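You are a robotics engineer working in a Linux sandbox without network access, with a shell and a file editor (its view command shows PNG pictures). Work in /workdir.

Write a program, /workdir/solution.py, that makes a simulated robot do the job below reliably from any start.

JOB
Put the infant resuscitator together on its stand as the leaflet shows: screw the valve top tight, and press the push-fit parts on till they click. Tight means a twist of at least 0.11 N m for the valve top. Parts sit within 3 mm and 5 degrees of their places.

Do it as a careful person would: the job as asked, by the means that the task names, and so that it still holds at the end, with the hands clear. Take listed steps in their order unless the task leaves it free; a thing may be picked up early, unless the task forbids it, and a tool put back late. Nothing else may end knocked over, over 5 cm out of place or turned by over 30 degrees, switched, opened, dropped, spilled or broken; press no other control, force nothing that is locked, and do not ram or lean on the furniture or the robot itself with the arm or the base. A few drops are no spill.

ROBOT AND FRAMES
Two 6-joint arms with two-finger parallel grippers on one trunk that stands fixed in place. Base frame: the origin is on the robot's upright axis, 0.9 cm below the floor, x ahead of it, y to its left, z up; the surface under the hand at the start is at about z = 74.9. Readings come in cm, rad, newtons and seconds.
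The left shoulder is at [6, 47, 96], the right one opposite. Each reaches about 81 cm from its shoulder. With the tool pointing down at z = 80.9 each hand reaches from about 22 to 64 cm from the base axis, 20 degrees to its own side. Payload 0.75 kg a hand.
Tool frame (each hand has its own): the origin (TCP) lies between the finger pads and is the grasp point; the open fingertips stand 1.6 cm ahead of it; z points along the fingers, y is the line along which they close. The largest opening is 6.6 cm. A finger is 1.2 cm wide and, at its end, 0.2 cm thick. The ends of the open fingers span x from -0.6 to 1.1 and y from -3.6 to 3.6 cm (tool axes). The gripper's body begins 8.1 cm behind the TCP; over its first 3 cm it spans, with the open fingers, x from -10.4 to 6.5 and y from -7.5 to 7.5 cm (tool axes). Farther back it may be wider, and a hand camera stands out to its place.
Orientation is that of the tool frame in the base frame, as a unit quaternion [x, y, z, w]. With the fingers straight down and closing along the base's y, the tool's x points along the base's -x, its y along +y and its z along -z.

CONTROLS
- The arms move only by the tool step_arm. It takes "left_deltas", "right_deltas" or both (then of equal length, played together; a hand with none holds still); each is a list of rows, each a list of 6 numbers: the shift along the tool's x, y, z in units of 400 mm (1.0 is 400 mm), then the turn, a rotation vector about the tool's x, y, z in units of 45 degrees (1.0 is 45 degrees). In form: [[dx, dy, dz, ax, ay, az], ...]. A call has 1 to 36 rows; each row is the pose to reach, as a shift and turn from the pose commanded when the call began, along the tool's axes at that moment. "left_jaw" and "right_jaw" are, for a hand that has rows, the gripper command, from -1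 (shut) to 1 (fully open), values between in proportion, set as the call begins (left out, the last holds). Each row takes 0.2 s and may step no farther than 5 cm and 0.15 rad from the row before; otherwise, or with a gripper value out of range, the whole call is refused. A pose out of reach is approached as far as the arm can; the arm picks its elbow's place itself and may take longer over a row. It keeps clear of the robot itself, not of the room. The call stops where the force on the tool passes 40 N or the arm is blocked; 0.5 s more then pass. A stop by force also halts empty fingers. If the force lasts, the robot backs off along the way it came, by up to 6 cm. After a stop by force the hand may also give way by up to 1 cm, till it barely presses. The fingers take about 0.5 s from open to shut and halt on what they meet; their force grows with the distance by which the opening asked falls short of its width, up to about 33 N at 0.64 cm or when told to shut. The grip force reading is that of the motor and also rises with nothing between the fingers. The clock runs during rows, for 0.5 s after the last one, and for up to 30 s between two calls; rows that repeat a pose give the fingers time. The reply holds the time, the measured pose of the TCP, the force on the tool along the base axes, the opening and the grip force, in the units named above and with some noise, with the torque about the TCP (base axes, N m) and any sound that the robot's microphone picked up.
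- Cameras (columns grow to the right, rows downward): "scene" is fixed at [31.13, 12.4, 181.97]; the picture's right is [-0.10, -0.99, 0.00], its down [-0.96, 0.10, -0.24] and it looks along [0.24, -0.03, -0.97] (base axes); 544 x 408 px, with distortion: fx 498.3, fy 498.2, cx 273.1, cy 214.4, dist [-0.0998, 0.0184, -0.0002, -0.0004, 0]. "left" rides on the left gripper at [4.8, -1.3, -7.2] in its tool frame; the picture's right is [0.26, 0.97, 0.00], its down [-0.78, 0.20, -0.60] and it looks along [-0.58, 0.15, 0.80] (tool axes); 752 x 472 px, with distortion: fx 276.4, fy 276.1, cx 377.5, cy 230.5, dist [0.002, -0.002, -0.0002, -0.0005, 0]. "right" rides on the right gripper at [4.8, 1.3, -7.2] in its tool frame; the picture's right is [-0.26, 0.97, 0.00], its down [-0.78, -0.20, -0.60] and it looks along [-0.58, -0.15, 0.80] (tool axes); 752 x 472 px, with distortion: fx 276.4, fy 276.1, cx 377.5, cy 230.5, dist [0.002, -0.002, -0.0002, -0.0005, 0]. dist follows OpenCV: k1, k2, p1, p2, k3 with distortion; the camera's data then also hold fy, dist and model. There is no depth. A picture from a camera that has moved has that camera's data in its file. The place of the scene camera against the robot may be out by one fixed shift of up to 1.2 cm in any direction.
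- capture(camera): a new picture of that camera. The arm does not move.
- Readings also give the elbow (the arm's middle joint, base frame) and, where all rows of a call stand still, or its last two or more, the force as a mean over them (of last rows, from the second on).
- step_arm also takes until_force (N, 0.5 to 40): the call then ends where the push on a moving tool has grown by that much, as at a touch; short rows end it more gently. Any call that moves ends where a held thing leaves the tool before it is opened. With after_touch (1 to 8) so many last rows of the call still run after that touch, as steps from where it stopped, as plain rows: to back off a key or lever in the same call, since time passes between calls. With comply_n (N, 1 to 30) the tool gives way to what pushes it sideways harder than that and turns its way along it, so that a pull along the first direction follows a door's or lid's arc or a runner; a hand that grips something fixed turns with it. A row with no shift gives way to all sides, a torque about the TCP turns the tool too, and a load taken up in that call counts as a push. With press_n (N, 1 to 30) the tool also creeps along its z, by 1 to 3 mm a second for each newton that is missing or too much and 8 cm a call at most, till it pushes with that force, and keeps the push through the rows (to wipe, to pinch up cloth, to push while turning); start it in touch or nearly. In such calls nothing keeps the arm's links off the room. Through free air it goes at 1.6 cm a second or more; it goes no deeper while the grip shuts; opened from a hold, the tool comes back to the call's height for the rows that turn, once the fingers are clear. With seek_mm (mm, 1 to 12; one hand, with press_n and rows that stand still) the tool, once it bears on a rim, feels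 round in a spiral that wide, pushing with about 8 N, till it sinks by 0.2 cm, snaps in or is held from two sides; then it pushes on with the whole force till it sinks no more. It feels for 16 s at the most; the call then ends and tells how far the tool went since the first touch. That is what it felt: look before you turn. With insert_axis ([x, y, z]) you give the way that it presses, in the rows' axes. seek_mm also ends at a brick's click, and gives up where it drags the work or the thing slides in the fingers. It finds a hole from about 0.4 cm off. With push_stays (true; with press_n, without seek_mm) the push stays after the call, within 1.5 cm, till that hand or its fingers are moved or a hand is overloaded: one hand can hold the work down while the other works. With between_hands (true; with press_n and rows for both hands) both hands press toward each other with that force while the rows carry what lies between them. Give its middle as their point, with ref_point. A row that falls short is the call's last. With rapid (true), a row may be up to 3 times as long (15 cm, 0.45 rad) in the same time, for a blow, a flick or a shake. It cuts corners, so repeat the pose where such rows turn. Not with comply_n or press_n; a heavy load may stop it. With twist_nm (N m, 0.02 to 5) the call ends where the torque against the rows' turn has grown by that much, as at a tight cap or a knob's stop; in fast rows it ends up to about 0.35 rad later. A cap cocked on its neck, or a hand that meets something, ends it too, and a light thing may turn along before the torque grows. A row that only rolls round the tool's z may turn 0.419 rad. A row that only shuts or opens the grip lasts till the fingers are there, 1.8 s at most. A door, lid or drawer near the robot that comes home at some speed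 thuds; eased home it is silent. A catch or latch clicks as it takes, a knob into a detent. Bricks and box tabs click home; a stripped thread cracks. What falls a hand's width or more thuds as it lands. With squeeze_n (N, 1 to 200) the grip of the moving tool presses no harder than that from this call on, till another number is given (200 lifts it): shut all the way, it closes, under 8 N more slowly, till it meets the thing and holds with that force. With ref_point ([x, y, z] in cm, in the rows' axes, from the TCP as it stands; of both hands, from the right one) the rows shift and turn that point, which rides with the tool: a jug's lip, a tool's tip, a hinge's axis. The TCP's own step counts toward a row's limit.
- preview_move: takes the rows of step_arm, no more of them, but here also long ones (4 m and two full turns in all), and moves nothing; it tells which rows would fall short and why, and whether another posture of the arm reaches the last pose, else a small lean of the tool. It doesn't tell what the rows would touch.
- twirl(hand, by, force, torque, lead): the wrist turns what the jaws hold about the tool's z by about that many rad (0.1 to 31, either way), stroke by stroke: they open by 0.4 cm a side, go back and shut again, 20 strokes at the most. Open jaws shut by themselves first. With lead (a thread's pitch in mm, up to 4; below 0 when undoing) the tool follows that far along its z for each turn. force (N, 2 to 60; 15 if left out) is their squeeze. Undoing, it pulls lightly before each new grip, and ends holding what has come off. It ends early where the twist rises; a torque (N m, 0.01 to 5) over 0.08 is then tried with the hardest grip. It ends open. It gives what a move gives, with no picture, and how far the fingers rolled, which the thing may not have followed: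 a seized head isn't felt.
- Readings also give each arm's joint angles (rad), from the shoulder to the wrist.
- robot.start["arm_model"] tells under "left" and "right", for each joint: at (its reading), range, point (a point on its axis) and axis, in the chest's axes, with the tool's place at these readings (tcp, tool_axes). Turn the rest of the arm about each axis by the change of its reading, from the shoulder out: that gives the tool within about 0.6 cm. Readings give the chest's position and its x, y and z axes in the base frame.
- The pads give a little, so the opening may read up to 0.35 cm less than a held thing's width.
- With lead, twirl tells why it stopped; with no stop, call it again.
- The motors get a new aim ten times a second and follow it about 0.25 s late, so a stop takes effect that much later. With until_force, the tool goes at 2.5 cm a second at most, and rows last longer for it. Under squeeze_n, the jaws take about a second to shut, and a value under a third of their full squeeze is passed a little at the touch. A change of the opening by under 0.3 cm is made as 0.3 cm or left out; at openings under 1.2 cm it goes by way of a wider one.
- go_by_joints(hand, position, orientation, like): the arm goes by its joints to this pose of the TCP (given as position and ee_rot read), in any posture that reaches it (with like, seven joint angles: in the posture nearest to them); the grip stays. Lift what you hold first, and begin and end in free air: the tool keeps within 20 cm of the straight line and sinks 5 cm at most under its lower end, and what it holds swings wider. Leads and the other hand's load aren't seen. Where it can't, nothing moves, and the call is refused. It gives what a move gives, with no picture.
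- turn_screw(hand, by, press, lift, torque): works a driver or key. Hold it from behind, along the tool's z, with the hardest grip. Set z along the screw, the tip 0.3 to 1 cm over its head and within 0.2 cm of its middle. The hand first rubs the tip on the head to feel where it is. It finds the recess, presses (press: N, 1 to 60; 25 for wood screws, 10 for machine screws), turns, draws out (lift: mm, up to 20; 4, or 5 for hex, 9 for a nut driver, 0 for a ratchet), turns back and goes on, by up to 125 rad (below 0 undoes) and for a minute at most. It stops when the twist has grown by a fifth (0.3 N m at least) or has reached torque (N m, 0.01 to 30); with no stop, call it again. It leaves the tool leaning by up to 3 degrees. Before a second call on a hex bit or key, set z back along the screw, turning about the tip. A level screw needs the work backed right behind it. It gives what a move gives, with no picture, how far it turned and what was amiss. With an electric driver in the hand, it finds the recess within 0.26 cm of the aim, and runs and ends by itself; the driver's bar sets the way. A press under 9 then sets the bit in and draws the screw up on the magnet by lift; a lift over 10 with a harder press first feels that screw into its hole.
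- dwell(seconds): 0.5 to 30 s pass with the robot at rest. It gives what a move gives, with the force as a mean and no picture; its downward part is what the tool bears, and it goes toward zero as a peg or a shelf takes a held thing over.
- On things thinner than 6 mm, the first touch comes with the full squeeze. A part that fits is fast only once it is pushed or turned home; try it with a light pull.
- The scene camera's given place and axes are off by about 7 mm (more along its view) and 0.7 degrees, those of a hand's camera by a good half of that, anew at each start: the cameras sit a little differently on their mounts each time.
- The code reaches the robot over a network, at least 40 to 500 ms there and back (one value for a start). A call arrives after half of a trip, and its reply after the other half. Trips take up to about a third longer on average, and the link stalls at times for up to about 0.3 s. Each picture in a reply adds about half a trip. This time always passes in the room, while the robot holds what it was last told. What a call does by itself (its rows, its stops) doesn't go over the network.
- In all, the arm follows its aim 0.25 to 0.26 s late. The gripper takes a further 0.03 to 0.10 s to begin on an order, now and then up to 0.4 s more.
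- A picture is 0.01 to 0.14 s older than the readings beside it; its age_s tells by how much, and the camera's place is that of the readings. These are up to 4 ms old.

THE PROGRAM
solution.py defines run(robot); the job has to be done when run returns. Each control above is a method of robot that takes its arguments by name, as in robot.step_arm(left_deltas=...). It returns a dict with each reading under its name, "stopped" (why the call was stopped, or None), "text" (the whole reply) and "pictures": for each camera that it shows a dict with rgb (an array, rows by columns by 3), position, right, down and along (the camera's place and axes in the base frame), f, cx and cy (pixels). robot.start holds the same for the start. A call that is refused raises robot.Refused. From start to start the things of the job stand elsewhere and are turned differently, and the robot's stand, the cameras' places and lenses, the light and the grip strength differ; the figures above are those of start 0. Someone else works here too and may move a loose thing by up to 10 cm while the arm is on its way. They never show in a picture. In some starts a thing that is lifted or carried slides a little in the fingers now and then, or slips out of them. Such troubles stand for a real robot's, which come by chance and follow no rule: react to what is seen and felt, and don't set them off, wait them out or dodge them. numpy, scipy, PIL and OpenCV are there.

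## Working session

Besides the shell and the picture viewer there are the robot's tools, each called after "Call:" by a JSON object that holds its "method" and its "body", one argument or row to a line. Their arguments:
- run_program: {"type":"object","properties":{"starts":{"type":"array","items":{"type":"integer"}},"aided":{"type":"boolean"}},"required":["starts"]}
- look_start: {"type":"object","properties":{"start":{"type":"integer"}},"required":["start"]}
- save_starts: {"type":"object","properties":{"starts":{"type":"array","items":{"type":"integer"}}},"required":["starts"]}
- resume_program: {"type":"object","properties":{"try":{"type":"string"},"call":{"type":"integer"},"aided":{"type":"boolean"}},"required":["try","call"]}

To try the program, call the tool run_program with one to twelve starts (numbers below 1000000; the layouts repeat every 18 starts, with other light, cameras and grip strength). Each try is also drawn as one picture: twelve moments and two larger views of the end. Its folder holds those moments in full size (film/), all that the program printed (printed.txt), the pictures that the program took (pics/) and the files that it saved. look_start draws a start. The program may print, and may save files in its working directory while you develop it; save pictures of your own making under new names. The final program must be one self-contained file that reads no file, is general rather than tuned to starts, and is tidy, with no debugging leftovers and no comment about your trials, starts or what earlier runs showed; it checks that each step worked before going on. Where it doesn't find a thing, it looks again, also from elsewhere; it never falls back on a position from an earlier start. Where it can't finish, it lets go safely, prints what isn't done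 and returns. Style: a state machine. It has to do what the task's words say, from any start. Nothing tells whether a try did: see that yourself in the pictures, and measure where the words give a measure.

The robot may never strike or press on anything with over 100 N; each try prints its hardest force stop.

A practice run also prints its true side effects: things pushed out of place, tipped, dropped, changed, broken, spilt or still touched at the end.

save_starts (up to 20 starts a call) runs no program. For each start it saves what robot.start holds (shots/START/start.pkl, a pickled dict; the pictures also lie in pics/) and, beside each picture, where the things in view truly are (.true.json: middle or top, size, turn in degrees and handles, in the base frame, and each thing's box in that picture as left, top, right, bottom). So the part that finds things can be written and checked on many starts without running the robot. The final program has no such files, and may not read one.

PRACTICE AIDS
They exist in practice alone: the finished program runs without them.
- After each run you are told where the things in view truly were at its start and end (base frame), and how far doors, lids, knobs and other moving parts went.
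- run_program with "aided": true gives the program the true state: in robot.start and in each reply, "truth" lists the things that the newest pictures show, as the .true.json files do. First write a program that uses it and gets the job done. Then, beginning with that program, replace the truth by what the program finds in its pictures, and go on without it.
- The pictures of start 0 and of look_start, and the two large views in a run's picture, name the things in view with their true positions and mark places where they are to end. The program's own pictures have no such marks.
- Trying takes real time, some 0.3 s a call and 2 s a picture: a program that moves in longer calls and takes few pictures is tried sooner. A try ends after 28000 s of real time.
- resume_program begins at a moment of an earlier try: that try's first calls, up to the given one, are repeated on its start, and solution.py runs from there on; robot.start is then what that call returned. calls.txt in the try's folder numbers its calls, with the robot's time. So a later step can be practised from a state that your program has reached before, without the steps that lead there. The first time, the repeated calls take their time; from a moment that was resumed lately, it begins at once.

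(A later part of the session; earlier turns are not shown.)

```bash
cd /workdir; sed -n 312,335p src/h_job.py; cat src/b_parts.py src/c_arm.py
```

```text
        if not self.holds():
            raise Trouble(f"the {self.kind.name} did not come along")
        return self.carry

    def carry(self):
        """Brings the part above its seat, and the other hand's camera beside it."""
        hand, kind, part = self.hand, self.kind, self.part
        seats = self.seats()
        poses = shift(z=kind.drop) @ seats @ inv(part.pose_on(hand))
        q, cost = Space(hand, [part]).from_above(poses, self.grip.width + 1, kind.rise)
        if np.isinf(cost.min()) or self.grip.endwise:
            return self.put_down
        self.seat, low = inv(self.things[kind.on].pose) @ seats[cost.argmin()], q[cost.argmin()]
        high = hand.arm.ik(self.goal(kind.drop + kind.rise), low)
        hand.travel(high)
        hand.other.view(put(seats[0], kind.entry * UP), 15, 0.4, also=[(low, OPEN), (high, OPEN)])
        return self.align

    def put_down(self):
        """Sets the part down on a free spot, turned as nearly as it is to be mounted, to take it afresh."""
        hand, part = self.hand, self.part
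        hand.other.park()
        spots = self.world.free_spots(hand, self.kind.size + 3)[:6]
        which, yaw, tilt = grid(range(len(spots)), YAWS[::2], np.radians(np.arange(-60, 61, 5)))


# ---------------------------------------------------------------------------------------------
# The things of the job
# ---------------------------------------------------------------------------------------------

LYING = spin(Y, np.pi / 2)
DOWN = spin(Y, np.pi)                           # the tool pointing down, closing along y
TIP = np.array([0.26, 0.0, 1.6])                # midway between the fingertips, in the tool frame


def pointing(yaw, tilt):
    """The tool pointing down, then swung forward by tilt toward the bearing yaw."""
    return spin(Z, yaw) @ spin(Y, -np.asarray(tilt)) @ DOWN


@dataclass(eq=False)
class Grip:
    """How a part is held: across its axis, at a height above its foot where it is so wide."""
    height: float
    width: float
    opening: float
    give: float = 0.12          # by how much the fingers close beyond that width, squashing a soft part to an oval
    bite: float = 0.0           # how far the fingertips reach past that place
    off: float = 0.0            # how far beside the axis, where a wall is pinched
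    endwise: bool = False       # whether the jaws close along the axis instead

    def misfit(self, gap):
        """Within -1 and 1 for the openings that shut fingers have in this grip."""
        return (gap - self.width + self.give) / (0.3 + 0.3 * self.give)

    def pose(self, yaw, tilt):
        """The tool's pose in the part's frame."""
        if self.endwise:
            return spin(Z, yaw) @ shift(z=self.height) @ LYING @ spin(Z, np.copysign(np.pi / 2, tilt)) @ shift(*self.bite * UP - TIP)
        corner = 0.0 if self.bite else 0.5 * np.abs(np.sin(tilt))
        ahead = 0.4 * self.off * np.sin(tilt)
        return (spin(Z, yaw) @ shift(ahead, -self.off, self.height + corner) @ pointing(0, tilt)
                @ shift(*self.bite * UP - TIP))


@dataclass(eq=False)
class Kind:
    """A thing's shape, upright with its foot at the origin, and for a part how it is mounted."""
    name: str
    solids: list
    colour: list = None         # the ranges that its tint lies in
    grip: Grip = None
    fit: str = ""               # "push", "lay" or "screw"
    on: "Kind" = None           # what it is mounted on
    seat: np.ndarray = None     # its pose on that
    entry: float = 0.0          # the heights above the seat where the two begin to overlap,
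    narrows: float = 0.0        # where they begin to fit closely
    drop: float = 0.0           # and down to which the fingers bring it
    ledge: tuple = None         # radius and height of a face that the fingertips can press on
    faces: int = 1              # 2 if it lies on its side as readily as it stands
    spares: tuple = ()          # other grips, for awkward places

    def __post_init__(self):
        self.skins = [solid.skin(0.4 if i else np.clip(solid.size / 8, 0.4, 2.0)) for i, solid in enumerate(self.solids)]
        self.skin = np.vstack(self.skins)
        self.centre = self.solids[0].centre
        self.size = norm(self.skin - self.centre, axis=1).max()
        self.round = len(self.solids) == 1
        self.rise = self.entry + 1.5 - self.drop
        self.rough = 0.3 if self.size > 12 else 0.015        # how far the shape may be off

    def squashed(self, across, width):
        squash = np.eye(4)
        squash[:3, :3] -= np.clip(1 - width / self.grip.width, 0, 0.6) * np.outer(across, across)
        return Kind(self.name, [Lathe(self.solids[0].a, squash)], self.colour)

    def rests(self):
        """For each face that it can lie on, the foot first: its poses on the ground, turned all round."""
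        planes, downs = ConvexHull(self.skin - self.skin.mean(0)).equations, [-UP]
        for *down, depth in planes[(-planes[:, 3]).argsort()] if self.fit else []:
            stable = (planes @ np.r_[-depth * np.array(down), 1]).max() < 1e-3
            down = np.array([np.hypot(*down[:2]), 0, down[2]] if self.round else down)
            if stable and (downs @ down).max() < 0.95:
                downs.append(down)
        rests = []
        for x, y, z in downs:
            pose = spin(Y, np.arccos(np.clip(-z, -1, 1))) @ spin(Z, -np.arctan2(y, x))
            pose = shift(*-put(pose, self.centre)[:2], max(-put(pose, self.skin)[:, 2].min(), 0)) @ pose
            turns = 1 if self.round and abs(z) > 0.999 else int(np.clip(8 * self.size, 24, 73))
            rests.append(spin(Z, np.arange(turns) * 2 * np.pi / turns) @ pose)
        return rests


STAND = Kind("stand", [
    Lathe([(1.47, 1.16), (1.97, 1.16), (1.97, 3.6), (1.47, 3.6)]),
    block((-7.2, 7.2), (-7.2, 7.2), (0, 1.16))],
    [(-0.25, 0.25), (-0.3, 0.3), (-9, -0.5)],
    Grip(2.3, 0.7, 2.6, off=1.5))
SOCKET = Kind("socket", STAND.solids[:1], STAND.colour)
HOUSING = Kind("intake housing", [
    Lathe([(0, 0), (1.27, 0), (1.27, 2.32), (2.17, 2.32), (2.17, 3.47), (1.57, 3.47), (1.57, 4.41), (0.21, 4.41),
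           (0.21, 5.95), (0, 5.95)])],
    [(-0.25, 0.03), (-0.02, 0.2), (-1.7, -0.15)],
    Grip(2.6, 4.4, 6.4), "lay", STAND, shift(z=1.28), entry=2.35, narrows=2.35, ledge=(1.0, 4.41))
DISC = Kind("intake disc", [
    Lathe([(0.24, 0), (1.4, 0), (1.4, 0.16), (0.6, 0.16), (0.6, 1.15), (0.24, 1.15)])],
    [(-0.1, 0.33), (-9, -0.22), (-1.5, 9)],
    Grip(0.45, 1.18, 3.6, give=0.73), "lay", HOUSING, shift(z=4.5), entry=1.5, narrows=1.5, ledge=(1.05, 0.16))
BAG = Kind("bag", [
    Lathe([(0, 5), (1.79, 5), (1.79, 0), (2.0, 0), (2.0, 1.39), (2.56, 2.3), (2.92, 3.3), (3.09, 4.4), (3.08, 8.1),
           (3.02, 9.2), (2.78, 10.2), (1.96, 11.34), (1.96, 11.72), (1.57, 11.72), (1.57, 12.82), (0, 12.82)])],
    [(-0.25, -0.06), (-0.02, 0.16), (-0.9, 9)],
    Grip(6.5, 6.02, 6.6, give=0.85, bite=1.0), "push", HOUSING, shift(z=3.52), entry=2.5, narrows=1.0,
    ledge=(1.35, 12.82), faces=2, spares=tuple(Grip(height, 6.02, 6.6, give=0.85, bite=0.6) for height in (4.3, 6.5, 8.7)))
BODY = Kind("valve body", [
    Lathe([(0, 0), (2.0, 0), (2.0, 2.91), (1.76, 2.91), (1.76, 3.88), (1.53, 3.88), (1.53, 3.44), (0, 3.44)]),
    Lathe([(0, 1.51), (1.0, 1.51), (1.0, 2.6), (0.7, 2.6), (0.7, 3.41), (0, 3.41)], shift(x=5.0)),
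    block((1.8, 5.0), (-0.55, 0.55), (1.44, 2.34))],
    [(-9, -0.22), (0.22, 9), (-1.3, 0.1)],
    Grip(1.6, 4.0, 6.2), "push", BAG, shift(z=11.75), entry=1.2, narrows=1.2, ledge=(0.7, 3.44))
LIP = Kind("lip valve", [
    Lathe([(0, 0), (1.4, 0), (1.4, 0.19), (0.75, 0.19), (0.75, 1.61), (0.2, 2.45), (0, 2.45)])],
    [(0.15, 9), (-9, 0.1), (-1.4, 9)],
    Grip(0.75, 1.47, 3.8, give=0.33), "lay", BODY, shift(z=3.46), entry=0.5, narrows=0.5)
TOP = Kind("valve top", [
    Lathe([(0.78, 0), (2.22, 0), (2.22, 1.31), (1.04, 1.31), (1.04, 4.94), (0.78, 4.94)])],
    [(-0.12, 0.15), (-0.35, 0.05), (-0.9, 0.1)],
    Grip(0.35, 4.45, 6.4), "screw", BODY, shift(z=2.98), entry=3.0, narrows=1.05, drop=0.5)
RING = Kind("membrane ring", [
    Lathe([(1.17, 0), (1.9, 0), (1.9, 0.1), (1.43, 0.1), (1.43, 1.06), (1.17, 1.06)])],
    [(-9, -0.24), (-9, 0.07), (-1.5, 0)],
    Grip(0.55, 0.4, 1.8, off=1.25), "lay", TOP, shift(z=1.35), entry=3.6, narrows=3.6, drop=3.15, ledge=(1.7, 0.1))
DIVERTER = Kind("exhaust diverter", [
    Lathe([(1.12, 1.4), (2.0, 1.4), (2.0, 0), (2.25, 0), (2.25, 1.6), (1.12, 1.6)]),
    Lathe([(0, 2.1), (0.65, 2.1), (0.65, 3.33), (0, 3.33)], shift(z=0.8) @ LYING)],
    [(-0.15, 0.05), (-0.08, 0.14), (-0.4, 9)],
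    Grip(0.4, 4.5, 6.4), "push", TOP, shift(z=1.45), entry=3.6, narrows=2.2, ledge=(1.75, 1.6))
MASK = Kind("face mask", [
    Lathe([(1.24, 0), (1.51, 0), (1.51, 1.48), (2.43, 2.5), (2.8, 3.23), (2.8, 3.68), (2.55, 4), (2.08, 4),
           (1.77, 3.68), (1.77, 3.2), (1.24, 1.9)])],
    [(-0.42, -0.15), (0.02, 0.22), (-1.1, 9)],
    Grip(2.6, 5.55, 6.6, give=2.9), "push", TOP, shift(z=3.1), entry=1.9, narrows=1.8, ledge=(2.3, 4.0))
LIMITER = Kind("pressure limiter", [
    Lathe([(0, 1.2), (0.78, 1.2), (0.78, 0), (1.02, 0), (1.03, 2.34), (0.37, 2.34), (0.37, 2.8), (0, 2.8)])],
    [(0.25, 9), (-0.7, 9), (-1.3, 9)],
    Grip(1.4, 2.05, 3.4, bite=0.4), "push", BODY, shift(5.0, 0, 2.57), entry=0.85, narrows=0.85,
    ledge=(0.75, 2.34), faces=2, spares=(Grip(1.4, 2.8, 4.2, bite=0.55, endwise=True),))
LIMITER_KNOB = Lathe([(0, 2.45), (0.28, 2.45), (0.28, 2.72), (0, 2.72)]).skin(0.08)
END_FOR_END = shift(z=2.34) @ spin(X, np.pi)    # leaves the limiter's barrel where it is
LEAFLET_ORDER = [HOUSING, DISC, BAG, BODY, LIP, TOP, RING, DIVERTER, MASK, LIMITER]

MAT = 0.8                       # the height of a tray's floor
TRAY = Kind("tray", [block((-11.6, 11.6), (-10.6, 10.6), (0, MAT))]
            + [block((11.6 * s, 12 * s), (-10.3, 10.3), (0, 1.4)) for s in (-1, 1)]
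            + [block((-11.3, 11.3), (10.6 * s, 11 * s), (0, 1.4)) for s in (-1, 1)],
            [(-0.55, -0.18), (0.13, 0.35), (-0.6, 9)])
LEAFLET = Kind("leaflet", [Hull([(x, y, z) for x, z in ((-9.65, 0), (4.2, 26.5), (9.65, 0)) for y in (-21, 21)])])
LEAFLET_RULES = (0, 0.335, 0.625, 0.915, 1)     # how far up its face the edges and printed lines run


# ---------------------------------------------------------------------------------------------
# The arms
# ---------------------------------------------------------------------------------------------

OPEN = 6.6
STIFFNESS = np.array([80, 280, 250, 90, 140, 12]) * 100.0        # of the joints, N cm a rad
FRICTION = np.array([2, 12.5, 7, 3.5, 3, 1.5]) / 1000           # by how much a moving joint trails its aim
LEVERS = np.array([55, 50, 35, 15, 22, 8])                       # about how far each joint swings the gripper, cm a rad
# Cuts through a finger: z, least x, most x, inner y, outer y at the least x and at the most x.
FINGER = [(1.6, -0.224, 0.746, 0.0, 0.165, 0.165), (-2.5, -1.683, 1.562, 0.398, 1.6, 1.979),
          (-3.6, -2.1, 2.0, 0.5, 2.0, 2.9), (-4.8, -2.5, 2.2, 0.6, 2.4, 3.1), (-6.5, -2.6, 2.0, 0.8, 2.6, 2.6),
          (-9.0, -2.6, 2.2, 0.8, 3.0, 3.0)]


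def finger_piece(cuts, gap, side, margin=0.0):
    corners = [(x, side * (y + gap / 2), z) for z, x0, x1, inner, outer0, outer1 in cuts
               for x, y in ((x0, inner), (x1, inner), (x0, outer0), (x1, outer1))]
    return Hull(corners, margin)


class Trouble(Exception):
    """A step did not work."""


class Hopeless(Trouble):
    """Trying again would not help."""


class Arm:
    """One arm: its geometry, its last readings and its motion.

    Joint angles are those of the right arm; the left one's are mirrored to match.  The motors are
    aimed past the wanted angles by the lag that friction and weight were last seen to cause.
    """

    def __init__(self, link, side):
        self.link, self.side = link, side
        self.mirror = np.array([-1, 1, 1, -1, 1, -1]) if side == "left" else np.ones(6)
        model = link.reply["arm_model"][side]
        shoulder, elbow, wrist = np.array(model["point"])[[1, 3, 5]]
        self.shoulder = shoulder + link.reply["chest position"]
        self.upper, self.fore, self.hand = norm(elbow - shoulder), norm(wrist - elbow), norm(model["tcp"] - wrist)
        self.q = self.canonical(model["at"])
        self.crook = wrap(np.arctan2((elbow - shoulder) @ spin(Z, self.q[0])[:3, 0], (elbow - shoulder)[2]) - self.q[1])
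        self.low, self.high = np.delete(model["range"], 2, 0).T + [[0.07], [-0.07]]
        self.low[2] = self.crook + 0.22
        self.aim, self.way = self.q.copy(), np.zeros(6)
        self.trim, self.friction, self.urge = np.zeros(6), FRICTION.copy(), np.zeros(6)
        self.gap, self.grip_force = link.reply[side + "_finger_gap"], 0.0

    def canonical(self, angles):
        return np.delete(angles, 2) * self.mirror

    def read(self, reply):
        """Takes in a reply; the position is given more finely than the angles and refines them."""
        q = self.canonical(reply[self.side + "_joint angles"])
        rates = self.rates(q)[:3]
        miss = reply[self.side + "_position"] - self.fk(q)[:3, 3]
        q += (rates.T @ np.linalg.solve(rates @ rates.T + 400 * np.eye(3), miss)).clip(-6e-4, 6e-4)
        self.q, self.way = q, (self.way + (q - self.q) / 0.002).clip(-1, 1)
        self.gap, self.grip_force = reply[self.side + "_finger_gap"], reply[self.side + "_grasp_force"]

    def links(self, q):
        """The frame after each joint, and the tool's."""
        q = np.moveaxis(q, -1, 0)
        return list(itertools.accumulate([
            shift(*self.shoulder) @ spin(Z, q[0]),
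            spin(Y, q[1] + self.crook),
            shift(z=self.upper) @ spin(Y, q[2] - self.crook - np.pi / 2),
            shift(x=self.fore) @ spin(X, q[3]),
            spin(Y, q[4]),
            spin(X, q[5]),
            shift(x=self.hand) @ LYING], np.matmul))

    def fk(self, q):
        return self.links(q)[-1]

    def rates(self, q, point=None):
        """How each joint shifts a point that rides with the tool (else the TCP), and turns the tool."""
        links = np.array(self.links(q))
        axes = links[np.arange(6), :3, [Z, Y, Y, X, Y, X]]
        point = links[-1, :3, 3] if point is None else point
        return np.hstack([np.cross(axes, point - links[:6, :3, 3]), axes]).T

    def ik(self, pose, like):
        """Joint angles for tool poses, with the wrist flipped the way that is nearer to like."""
        x, y, z = np.moveaxis(pose[..., :3, 3] - self.hand * pose[..., :3, 2] - self.shoulder, -1, 0)
        span = x * x + y * y + z * z
        bend = np.arccos(((span - self.upper ** 2 - self.fore ** 2) / (2 * self.upper * self.fore)).clip(-1, 1))
        rise = np.arctan2(self.fore * np.sin(bend), self.upper + self.fore * np.cos(bend))
        waist, upper = np.arctan2(y, x), np.arctan2(np.hypot(x, y), z) - rise
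        w = spin(Y, np.pi / 2 - upper - bend) @ spin(Z, -waist) @ pose @ LYING.T
        q = np.stack([waist, upper - self.crook, bend + self.crook, np.arctan2(w[..., 1, 0], -w[..., 2, 0]),
                      np.arccos(w[..., 0, 0].clip(-1, 1)), np.arctan2(w[..., 0, 1], w[..., 0, 2])], -1)
        flipped = wrap(q * [1, 1, 1, 1, -1, 1] + np.pi * np.array([0, 0, 0, 1, 0, 1]))
        return np.where(norm(flipped - like, axis=-1, keepdims=True) < norm(q - like, axis=-1, keepdims=True),
                        flipped, q)

    def anchor(self):
        """Makes the pose that rows count from a known one, by going to where the tool is."""
        self.aim, self.trim, self.urge = self.q.copy(), np.zeros(6), np.zeros(6)
        aim = self.q + self.sag(self.q)
        pose = self.fk(aim)
        self.link.call("go_by_joints", hand=self.side, position=pose[:3, 3].tolist(),
                       orientation=Rotation.from_matrix(pose[:3, :3]).as_quat().tolist(),
                       like=np.insert(aim * self.mirror, 2, 0).tolist())
        self.aim = aim

    def drive(self, aims, jaw=None, **options):
        """Aims the motors at each of these joint angles in turn; returns why it was stopped, if it was."""
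        if jaw is not None:
            options[self.side + "_jaw"] = float(np.clip(2 * jaw / OPEN - 1, -1, 1))
        steps = []
        for a, b in zip([self.aim, *aims], aims):
            step = between(self.fk(a), self.fk(b))
            steps += list(np.linspace(a, b, int(max(norm(step[:3]) / 4.8, norm(step[3:]) / 0.144)) + 2)[1:])
        for part in np.array_split(np.array(steps), (len(steps) + 35) // 36):
            start = self.fk(self.aim)
            rows = [(between(start, pose) / np.repeat([40, np.pi / 4], 3)).tolist() for pose in self.fk(part)]
            reply = self.link.call("step_arm", **{self.side + "_deltas": rows}, **options)
            stopped = reply["stopped"] or ("out of reach" if "out of reach" in reply["text"] else None)
            if stopped:
                self.anchor()
                return stopped
            self.aim = part[-1].copy()
        return None

    def glide(self, aim, rows=3):
        return self.drive(np.linspace(self.aim, aim, rows + 1)[1:])

    def sag(self, q):
        """By how much the motors must be aimed off to stand at q, friction aside."""
        forearm = np.sin(q[1] + q[2])
        return self.trim - np.array([0, 0.0115 * np.sin(q[1] + self.crook) + 0.011 * forearm, 0.011 * forearm, 0, 0.001, 0])

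    def follow(self, path, pace=1.0, free=True, **options):
        """Moves along a path of joint angles, easing in and out; in free air the miss trims the aim."""
        path = np.vstack([self.q, path])
        steps = np.abs(np.diff(path, axis=0))
        rows = np.maximum(steps @ LEVERS / 4.2, steps.sum(1) / 0.135) / pace
        count = int(1.25 * rows.sum()) + 2
        speed = np.minimum(np.minimum(np.arange(count) + 1, count - np.arange(count)), max(0.2 * count, 1))
        along = np.cumsum(speed) / speed.sum() * rows.sum()
        aims, last, keen = [], self.q, np.full(6, 0.5)
        for q in np.stack([np.interp(along, np.r_[0, rows.cumsum()], joint) for joint in path.T], 1):
            moving = np.abs(q - last) > 0.25 * FRICTION
            self.urge = np.where(moving, np.sign(q - last), self.urge)
            last, keen = np.where(moving, q, last), np.maximum(keen, moving)
            aims.append(q + self.sag(q) + keen * self.urge * self.friction)
        stopped = self.drive(aims + aims[-1:], **options)
        if stopped:
            raise Trouble(f"the {self.side} arm was stopped: {stopped}")
        if free:
            if np.abs(path[-1] - self.q).max() > 0.05:
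                raise Trouble(f"something is in the {self.side} arm's way")
            miss = (path[-1] - self.q).clip(-0.01, 0.01)
            self.trim = (self.trim + 0.3 * miss).clip(-0.025, 0.025)
            self.friction += 0.15 * miss * self.urge * (np.abs(path[-1] - path[-2]) > 0.008)
            self.friction = self.friction.clip(0.4 * FRICTION, 1.8 * FRICTION)

    def set_jaw(self, opening, squeeze=200.0):
        stopped = self.drive([self.aim] * (5 if squeeze >= 30 else 12), jaw=opening, squeeze_n=squeeze)
        if stopped:
            self.drive([self.aim] * 8, jaw=opening, squeeze_n=squeeze)

    def shut(self, squeeze=200.0):
        """Touches gently before it grips."""
        self.set_jaw(0, 6)
        self.set_jaw(0, squeeze)


class Link:
    """The calls to the robot; keeps both arms' readings up to date and counts the clicks that are heard."""

    def __init__(self, robot):
        self.robot, self.reply, self.clicks = robot, robot.start, 0
        self.arms = [Arm(self, "left"), Arm(self, "right")]

    def call(self, name, **arguments):
        try:
            self.reply = getattr(self.robot, name)(**arguments)
        except self.robot.Refused as refusal:
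            raise Trouble(f"{name} was refused: {refusal}") from refusal
        self.listen(self.reply)
        for arm in self.arms:
            arm.read(self.reply)
        return self.reply

    def picture(self, camera):
        reply = self.robot.capture(camera=camera)
        self.listen(reply)
        return reply["pictures"][camera]

    def listen(self, reply):
        """A push fit snaps as it goes home, and pops if it comes loose again."""
        heard = str(reply.get("heard", ""))
        self.clicks += heard.count("snap") - heard.count("pop")
```

```bash
cd /workdir; cat src/f_world.py
```

```text
# ---------------------------------------------------------------------------------------------
# The robot's picture of its surroundings
# ---------------------------------------------------------------------------------------------

FIXED = 1e-3
GRIPPER_BODY = [block((-2.7, 2.7), (-7.5, 7.5), (-12.5, -8.5), 0.2), block((-12, -3), (-2.6, 2.6), (-15, -10), 0.2),
                block((-3, 3), (-3.5, 3.5), (-22, -12.5), 0.2)]
UPPER_ARM, FOREARM = [block((-8, 3), (-4, 4), (0, 33))], [block((-3, 32), (-4, 4), (-3.5, 3.5))]
AROUND = unit([v for v in itertools.product((-1, 0, 1), repeat=3) if any(v)])


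@functools.lru_cache(64)
def fingers(gap, margin):
    return [finger_piece(FINGER[a:b], gap, side, margin) for side in (-1, 1) for a, b in ((0, 2), (1, 5), (4, 6))]


class Fingertip(Hull):
    """The end of a finger; only its silhouette short of the cut is a true edge."""

    def edges(self, eye, step):
        points, ways, rim = super().edges(eye, step)
        keep = rim & (points[:, 2] > FINGER[1][0] + 0.1)
        return points[keep], ways[keep], rim[keep]


class World:
    """The table, the things on it and the hands, as far as the pictures have shown them."""

    def __init__(self, link):
        self.link, self.estimate = link, Estimate()
        self.hands = [Hand(self, arm) for arm in link.arms]
        pictures = link.reply["pictures"]
        self.cameras = {"scene": Thing(self.estimate, None, None, camera_pose(pictures["scene"]), [1.0] * 3 + [0.01] * 3)}
        for hand in self.hands:
            mount = inv(hand.arm.fk(hand.arm.q)) @ camera_pose(pictures[hand.side])
            self.cameras[hand.side] = Thing(self.estimate, None, hand, mount, [0.35, 0.3, 0.45] + [0.004] * 3)
        self.whites = {name: white_of(pictures[name]["rgb"]) for name in self.cameras}
        self.table = Thing(self.estimate, None, None, shift(z=74.0), [FIXED, FIXED, 1.2, 5e-4, 5e-4, 1e-4])
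        self.things, self.furniture = {}, []
        self.false_leads = collections.defaultdict(list)     # where a close look did not bear a kind out
        self.edge = np.eye(4)   # a frame on the table's front edge, with x pointing inward
        self.whim = 0           # how much chance has a say in plans, so that one that failed is not just repeated
        self.dice = np.random.default_rng(0)

    @property
    def everything(self):
        return [*self.things.values(), *self.furniture]

    def near(self, point, distance, *but):
        return [thing for thing in self.things.values() if thing not in but and norm(thing.centre - point) < distance]

    def inland(self, spots):
        """How far places are from the table's front edge."""
        return (spots[..., :2] - self.edge[:2, 3]) @ self.edge[:2, 0]

    def floor(self, spots):
        """The height of the table, a tray or the stand's plate at these places."""
        height = np.zeros(np.shape(spots)[:-1])
        for thing in self.everything:
            if thing.kind in (TRAY, STAND):
                *half, top = thing.kind.solids[thing.kind is STAND].corners.max(0)
                on_it = (np.abs((spots[..., :2] - thing.pose[:2, 3]) @ thing.pose[:2, :2]) < half).all(-1)
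                height = np.where(on_it, top, height)
        return self.table.pose[2, 3] + height

    def free_spots(self, hand, room):
        """Places to set something down with that much room round it, the handiest first."""
        spots = np.stack(grid(np.arange(20.0, 70, 3), np.arange(-60.0, 61, 3)), 1)
        spots = np.c_[spots, self.floor(spots)]
        cloud = [put(thing.pose, np.vstack(thing.kind.skins[thing.kind is TRAY:]))[:, :2]
                 for thing in self.everything if thing.parent is not hand]
        free = np.minimum(cKDTree(np.vstack(cloud)).query(spots[:, :2])[0], self.inland(spots) - 4)
        cost = (np.abs(norm((spots - hand.arm.shoulder)[:, :2], axis=1) - 52) + 0.2 * norm(spots - hand.pose[:3, 3], axis=1)
                + 10 * (room - free).clip(0) - 10 * (spots[:, 2] - self.table.pose[2, 3]))
        return spots[cost.argsort()]

    def look(self, camera):
        self.estimate.tidy()
        for hand in self.hands:
            hand.renew_play()
        picture = Picture(self.link.picture(camera), self.cameras[camera], self.whites[camera])
        for hand in self.hands:
            links = np.linalg.inv(hand.arm.links(hand.q)) @ picture.pose
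            if hand.side == camera:
                picture.arms.append((fingers(hand.arm.gap, 0.09), links[6]))
            else:
                picture.arms += [(fingers(hand.arm.gap, 0.2) + GRIPPER_BODY, links[6]),
                                 (UPPER_ARM, links[1]), (FOREARM, links[2])]
        return picture

    def screens(self, picture, but=None):
        """All that may hide a thing in this picture."""
        eye = picture.pose
        return picture.arms + [(thing.kind.solids, inv(thing.pose) @ eye) for thing in self.everything
                               if thing is not but and thing.kind is not TRAY]

    def expect(self, picture, thing):
        """A thing's pose in a picture's camera frame, and the covariance of that."""
        pose, rates = self.estimate.relative(picture.chain, thing.chain())
        return pose, rates @ self.estimate.covariance @ rates.T + np.diag([0.03 ** 2] * 3 + [0.002 ** 2] * 3)

    def measure(self, picture, thing, strict=False):
        """Fits a thing to a picture; if it is there, the estimate takes that in."""
        shape = thing.kind
        if thing.parent in self.hands and shape.grip.give > 0.2:
            arm = thing.parent.arm
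            shape = shape.squashed(thing.pose_on(thing.parent)[1, :3], arm.gap + 0.003 * arm.grip_force)
        fit = track(picture, shape, *self.expect(picture, thing), self.screens(picture, thing))
        if fit.quality > 0.58 and fit.share > 0.7 if strict else fit.seen:
            self.estimate.add(as_sighting(fit, picture, shape, thing.chain()))
        return fit

    def measure_above(self, picture, part):
        """Looks for a part that may have stuck on the way down to its seat; tells if it is there."""
        pose, doubt = self.expect(picture, part)
        screens = self.screens(picture, part)
        quality, rise = max((track(picture, part.kind, pose @ shift(z=rise), doubt, screens).quality, rise)
                            for rise in np.arange(0.5, part.kind.entry + 0.7, 0.5))
        if quality > 0.55:
            part.settle(part.parent, part.pose_on(part.parent) @ shift(z=rise), [0.2, 0.2, 0.3, 0.1, 0.1, 0.1])
        return quality > 0.55 and self.measure(picture, part).seen

    def mind_knob(self, picture, part):
        """The limiter's ends have much the same edges, so the knob's colour decides; tells if they were mixed up."""
        if part.kind is not LIMITER:
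            return False
        pose, screens = inv(picture.pose) @ part.pose, self.screens(picture, part)
        votes = []
        for this, that in itertools.permutations([pose, pose @ END_FOR_END]):
            points = put(this, LIMITER_KNOB)
            stands_out = picture.shows(points, screens) & picture.shows(3 * points, [(LIMITER.solids, inv(that))])
            votes.append(np.mean(stands_out * (likeness(picture.tints(picture.pixels(points)[None]), LIMITER.colour) - 0.5)))
        mixed_up = votes[1] > votes[0] + 0.1
        if mixed_up:
            part.settle(part.parent, part.pose_on(part.parent) @ END_FOR_END, [0.1, 0.1, 0.1, 0.05, 0.05, FIXED])
        dbg('knob', *votes)
        return mixed_up

    def measure_fingers(self, picture, hand):
        """Finds how a hand's camera sits, from the open fingers in its picture."""
        tips = Kind("fingers", [Fingertip(finger_piece(FINGER[:2], hand.arm.gap, side).corners) for side in (-1, 1)])
        expected, doubt = self.expect(picture, hand)
        outline = Outline(picture, tips, expected, spacing=6.0)
        shifts = np.stack(grid(*[np.arange(-1.3, 1.31, 0.1)] * 3), 1)
        pixels = picture.pixels(put(expected, outline.points + shifts[:, None]))
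        light, dark = (np.log(picture.colours(pixels + k * outline.normals).mean(2).clip(0) + 20) for k in (3, -3))
        start = expected @ shift(*shifts[np.sqrt(np.abs(light - dark)).mean(1).argmax()])
        fit = snap(picture, tips, start, expected, doubt, (), (4.0, 2.5, 1.5, 1.0, 0.7))
        if fit.quality > 0.7:
            self.estimate.add(as_sighting(fit, picture, tips, hand.chain()))
        return fit.quality > 0.7

    def let_fall(self, part):
        """Notes that a part which was let go just above the ground now rests on it."""
        rests, spot = np.concatenate(part.kind.rests), part.centre
        axes = slice(2 if part.kind.round else 0, 3)
        nearest = rests[(rests * part.pose)[:, :3, axes].sum((1, 2)).argmax()]
        self.note(part.kind, shift(*spot[:2], self.floor(spot)) @ nearest, 0.5)

    def note(self, kind, pose, spread):
        """Notes that a thing rests on the table or in a tray, about so near this pose in the base frame."""
        upright = abs(pose[2, 2]) > 0.99
        spread = [spread, spread, 0.03 if upright else 0.1, 0.002, 0.002, FIXED if kind.round and upright else 0.15]
        pose = inv(self.table.pose) @ pose
        if kind in (TRAY, LEAFLET):
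            self.furniture.append(Thing(self.estimate, kind, self.table, pose, spread))
            return self.furniture[-1]
        if kind in self.things:
            self.things[kind].settle(self.table, pose, spread)
        else:
            self.things[kind] = Thing(self.estimate, kind, self.table, pose, spread)
        return self.things[kind]

    def forget(self, *kinds):
        for thing in self.everything:
            if thing.kind in kinds:
                del self.estimate.current[thing]
                self.things.pop(thing.kind, None)
        self.furniture = [thing for thing in self.furniture if thing.kind not in kinds]


class Space:
    """What one hand has to keep clear of at this moment."""

    def __init__(self, hand, ignore=(), also=(), bare=None):
        world = hand.world
        self.hand, self.world = hand, world
        things = [thing for thing in world.everything if thing not in ignore]
        self.load = [put(thing.pose_on(hand), thing.kind.skin[::9]) for thing in things if thing.parent is hand]
        cloud = [put(thing.pose, thing.kind.skin) for thing in things if thing.parent is not hand]
        cloud += [put(bare.pose, skin) for skin in bare.kind.skins[1:]] if bare else []
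        for q, gap in [(hand.other.q, hand.other.arm.gap), *also]:
            centres, radii = hand.other.balls(q, gap)
            cloud.append((centres[:, None] + 1.45 * radii[:, None, None] * AROUND).reshape(-1, 3))
        self.cloud = cKDTree(np.vstack(cloud))

    def clearance(self, q, gap):
        centres, radii = self.hand.balls(q, gap, self.load)
        from_things = self.cloud.query(centres, distance_upper_bound=8)[0]
        from_trunk = np.maximum(centres[..., 0] - 17, centres[..., 2] - 85)
        return (np.minimum(np.minimum(from_things, from_trunk), centres[..., 2] - self.world.floor(centres)) - radii).min(-1)

    def cost(self, q, gap):
        """How awkward postures are; infinite for those out of reach or in collision."""
        room = self.hand.room(q)
        able = room.min(-1) > 0
        clear = np.full(able.shape, -1.0)
        clear[able] = self.clearance(q[able], gap)
        cost = (np.exp(-room.clip(0) / 0.25).sum(-1) + np.exp(-np.abs(q[..., 4]) / 0.25) + np.exp(-clear.clip(0) / 0.5)
                + 0.15 * np.abs(np.sin(q[..., 3])) + 0.03 * np.abs(q[..., 5]) + 0.05 * np.abs(q[..., 3]))
        return np.where(clear > 0, cost, np.inf)

    def postures(self, poses, gap, *on_the_way):
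        """For each tool pose the better posture and its cost: the worst of it and of the poses on the way to it."""
        best, least = 0.0, np.full(len(poses), np.inf)
        for wrist in ([0, 0, 0, 0, 900, 0], [0, 0, 0, 0, -900, 0]):
            q = self.hand.arm.ik(poses, np.array(wrist))
            cost = np.where(np.abs(q[:, 3]) < 2.0, 0.0, np.inf)
            for others in (poses, *on_the_way):
                left = np.isfinite(cost)
                there = self.hand.arm.ik(others[left], q[left])
                swing = np.abs(there - q[left]).max(1)
                cost[left] = np.maximum(cost[left], self.cost(there, gap) + swing ** 2)
            best, least = np.where((cost < least)[:, None], q, best), np.minimum(cost, least)
        return best, least - 0.1 * self.world.whim * self.world.dice.gumbel(size=len(least))

    def from_above(self, poses, gap, rise):
        return self.postures(poses, gap, raised(poses, rise), raised(poses, rise / 2.5))


class Hand(Tool):
    """Moves a tool to true poses, clear of what is known to be around."""

    def __init__(self, world, arm):
        super().__init__(world.estimate, arm)
        self.world, self.side = world, arm.side
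        self.outward = 1 if arm.side == "left" else -1
        self.rest = np.array([0.0, -0.35, 1.95, 0.0, 1.3, 0.0])

    @property
    def other(self):
        return next(hand for hand in self.world.hands if hand is not self)

    def look(self):
        return self.world.look(self.side)

    def room(self, q):
        """How far each joint is from the end of its range."""
        return np.minimum(q - self.offsets.value - self.arm.low, self.arm.high - q + self.offsets.value)

    def balls(self, q, gap, load=()):
        """Centres and radii of balls that cover the forearm, the gripper and its load, with a margin."""
        cuts = np.array(FINGER)[::-1]
        balls = [(x, y, -10.4, 3.0) for x in (-1, 1) for y in (-6, -3, 0, 3, 6)]
        balls += [(-5, 0, -12.5, 3.5), (-8.5, 0, -12.3, 4.6), (5.3, -1.4 * self.outward, -7.8, 2.2)]
        balls += [(0, 0, z, 4.8) for z in (-14, -17, -20)]
        for z in (1.35, 0.7, -0.2, -1.3, -2.7, -4.6, -6.8):
            x0, x1, inner, _, outer = (np.interp(z, cuts[:, 0], column) for column in cuts.T[1:])
            r = max((outer - inner) / 2, 0.22)
            balls += [(x, side * (gap + inner + outer) / 2, z, r + 0.08 * (1.6 - z))
                      for x in np.linspace(x0 + r, x1 - r, 3) for side in (-1, 1)]
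        balls = np.array(balls + [(*point, 0.4) for points in load for point in points])
        links = self.arm.links(q)
        forearm = np.outer(np.linspace(0, 25, 6), [1, 0, 0])
        centres = [points @ np.swapaxes(link[..., :3, :3], -1, -2) + link[..., None, :3, 3]
                   for points, link in ((balls[:, :3], links[6]), (forearm, links[2]))]
        return np.concatenate(centres, -2), np.r_[balls[:, 3], np.full(len(forearm), 5.5)]

    def ways(self, start, goal, detours):
        """Ways between two postures, the shortest first: straight, over the top, and by some random detours."""
        ends = []
        for q in (start, goal):
            inward = -spin(Z, q[0])[:3, 0]
            vias = [self.arm.ik(shift(*up * UP + back * inward) @ self.arm.fk(q), q)
                    for up, back in ((5, 2), (12, 6), (3, 12), (22, 14))]
            vias += list(q + self.world.dice.normal(0, 7 / LEVERS, (detours, 6)))
            ends.append([[]] + [[via] for via in vias if self.room(via).min() > 0])
        folded = [np.r_[q[0], self.rest[1:]] for q in (start, goal)]
        ways = [np.array([start, *a, *middle, *b, goal]) for a in ends[0] for b in ends[1] for middle in ([], folded)]
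        return sorted(ways, key=lambda way: (np.abs(np.diff(way, axis=0)) @ LEVERS).sum())

    def travel(self, goal, jaw=None):
        """Goes to a posture by the shortest way that is clear."""
        space = Space(self)
        gaps = {self.arm.gap, self.arm.gap if jaw is None else jaw}
        for wanted, detours in ((1.5, 0), (0.8, 0), (0.8, 15), (0.3, 15)):
            for way in self.ways(self.q, goal, detours):
                along = np.r_[0, (np.abs(np.diff(way, axis=0)) @ LEVERS).cumsum()]
                at = np.linspace(0, along[-1], int(along[-1] / 2) + 2)
                path = np.stack([np.interp(at, along, joint) for joint in way.T], 1)
                clear = np.min([space.clearance(path, gap) for gap in gaps], 0)
                needed = np.minimum(np.minimum(clear[0] + 0.03 * at, clear[-1] + 0.03 * at[::-1]) - 0.15, wanted)
                if (clear >= needed).all():
                    dbg('way', wanted, detours) if wanted < 1 else 0
                    return self.arm.follow([self.as_read(q) for q in way[1:]], jaw=jaw)
        raise Trouble(f"no clear way for the {self.side} arm")

    def park(self):
        if np.abs(self.q - self.rest).max() > 0.1:
            self.travel(self.rest)

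    def line(self, pose, pace=0.3, **options):
        """Goes straight to a pose."""
        q, start = self.q, self.pose
        step = between(start, pose)
        path = []
        for share in np.linspace(0, 1, int(norm(step * np.repeat([0.7, 10], 3))) + 2)[1:]:
            q = self.arm.ik(start @ change(share * step), q)
            if (self.room(q) < -np.array([0.04, 0.04, 0.12, 0.04, 0.04, 0.04])).any():
                raise Trouble(f"out of the {self.side} arm's reach")
            path.append(self.as_read(q))
        self.arm.follow(path, pace, **options)

    def withdraw(self):
        """Draws the open fingers off what they are round, by the easiest way that does not brush it."""
        angle = np.radians(np.arange(-90, 91, 15))
        far = np.array([[1.5], [3.0], [4.5]])
        poses = self.pose @ shift(far * np.sin(angle), 0, -far * np.cos(angle))
        q = self.arm.ik(poses, self.q)
        room = self.room(q).min(-1)
        cost = np.exp(-room / 0.05) + np.exp(-Space(self).clearance(q, self.arm.gap) / 0.3) + ((q - self.q) ** 2).max(-1)
        self.line(poses[-1, (cost.sum(0) + 0.5 * angle ** 2 - 0.15 * poses[-1, :, 2, 3]).argmin()])

    def correct(self, pose, point=TIP, tolerance=0.08, free=True):
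        """Brings a point of the tool right above or below its place in a pose, mostly by the wrist."""
        ease, behind = np.array([0.7, 0.3, 0.6, 4.0, 4.0, 0.0]), np.zeros(6)
        for _ in range(4):
            at = put(self.pose, point)
            miss = (put(pose, point) - at)[:2]
            if norm(miss) < tolerance:
                break
            rates = self.arm.rates(self.q, at)[:2] * ease
            q = self.arm.q + ease * (rates.T @ np.linalg.solve(rates @ rates.T + 50 * np.eye(2), miss))
            self.arm.follow([q + behind], 0.15, free)
            behind += 0.0 if free else 0.3 * (q - self.arm.q)

    def above(self, pose, point=TIP):
        """How far a point of the tool is above its place in a pose."""
        return put(self.pose, point)[2] - put(pose, point)[2]

    def arrive(self, pose, point=TIP):
        """Goes to a pose close by, in as many steps as it takes; tells if a point of the tool has got there."""
        for count, short in enumerate((0.1, 0, 0, 0, 0)):
            self.line(shift(z=short) @ pose, 0.15)
            if self.above(pose, point) < 0.4:
                self.correct(pose, point)
            elif count >= 2:
                break
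            if abs(self.above(pose, point)) < 0.14:
                break
        return abs(self.above(pose, point)) < 0.35

    def press(self, pose, point, most):
        """Pushes down toward a pose, ever harder, until something clicks."""
        clicks = self.arm.link.clicks
        for force in [4, *np.arange(4, most, 3), most]:
            above = self.above(pose, point)
            if self.arm.link.clicks > clicks or above < -0.6:
                break
            if self.arm.drive([self.bearing(shift(z=above) @ pose, -force * UP, point)] * 3):
                break
        dbg('press', force, put(self.pose, point) - put(pose, point), self.arm.link.reply[self.side + '_ft_force'])

    def bearing(self, pose, force, point=TIP):
        """Where to aim the motors so that the tool stands at a pose and pushes with a force at a point of it."""
        q = self.as_read(self.arm.ik(pose, self.q))
        load = force @ self.arm.rates(q, put(self.arm.fk(q), point))[:3]
        return q + self.arm.sag(q) + self.arm.urge * self.arm.friction + load / STIFFNESS

    def relax(self):
        """Stops pushing, without moving."""
        self.arm.urge = np.zeros(6)
        self.arm.glide(self.bearing(self.pose, -1.5 * UP))

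    def get_clear(self):
        """Lets go of whatever is between the fingers and goes to rest."""
        if Space(self).clearance(self.q, self.arm.gap) < 2:
            self.arm.set_jaw(min(self.arm.gap + 1.5, OPEN))
            self.withdraw()
        self.park()

    def view(self, point, distance=18.0, elevation=0.9, bearing=0.0, also=()):
        """Points the camera at a place: from about that far and high, and that much round from the arm's line."""
        camera = self.world.cameras[self.side].pose_on(self)[:3, 3]
        far, high, round_by, ahead = grid([0, 3, 6, 10, 16, 24], [-0.45, -0.3, -0.15, 0, 0.15, 0.3],
                                          [-0.6, -0.3, 0, 0.3, 0.6], [0.25, 0.6, 0.85])
        ray = unit(np.stack([-np.sin(ahead), np.full(len(far), 0.15 * self.outward), np.cos(ahead)], 1))
        x, y, _ = point - self.arm.shoulder
        poses = (shift(*point) @ pointing(np.arctan2(y, x) + bearing + round_by, np.pi / 2 - elevation - high - ahead)
                 @ shift(*-(camera + ray * (distance + far)[:, None]).T))
        q, cost = Space(self, also=also).postures(poses, OPEN, shift(z=-1.5) @ poses)
        cost += 0.07 * far + 4 * high ** 2 + 0.8 * round_by ** 2
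        if np.isinf(cost.min()):
            raise Trouble(f"the {self.side} camera cannot be brought to see {np.round(point)}")
        self.travel(q[cost.argmin()], jaw=OPEN)
```

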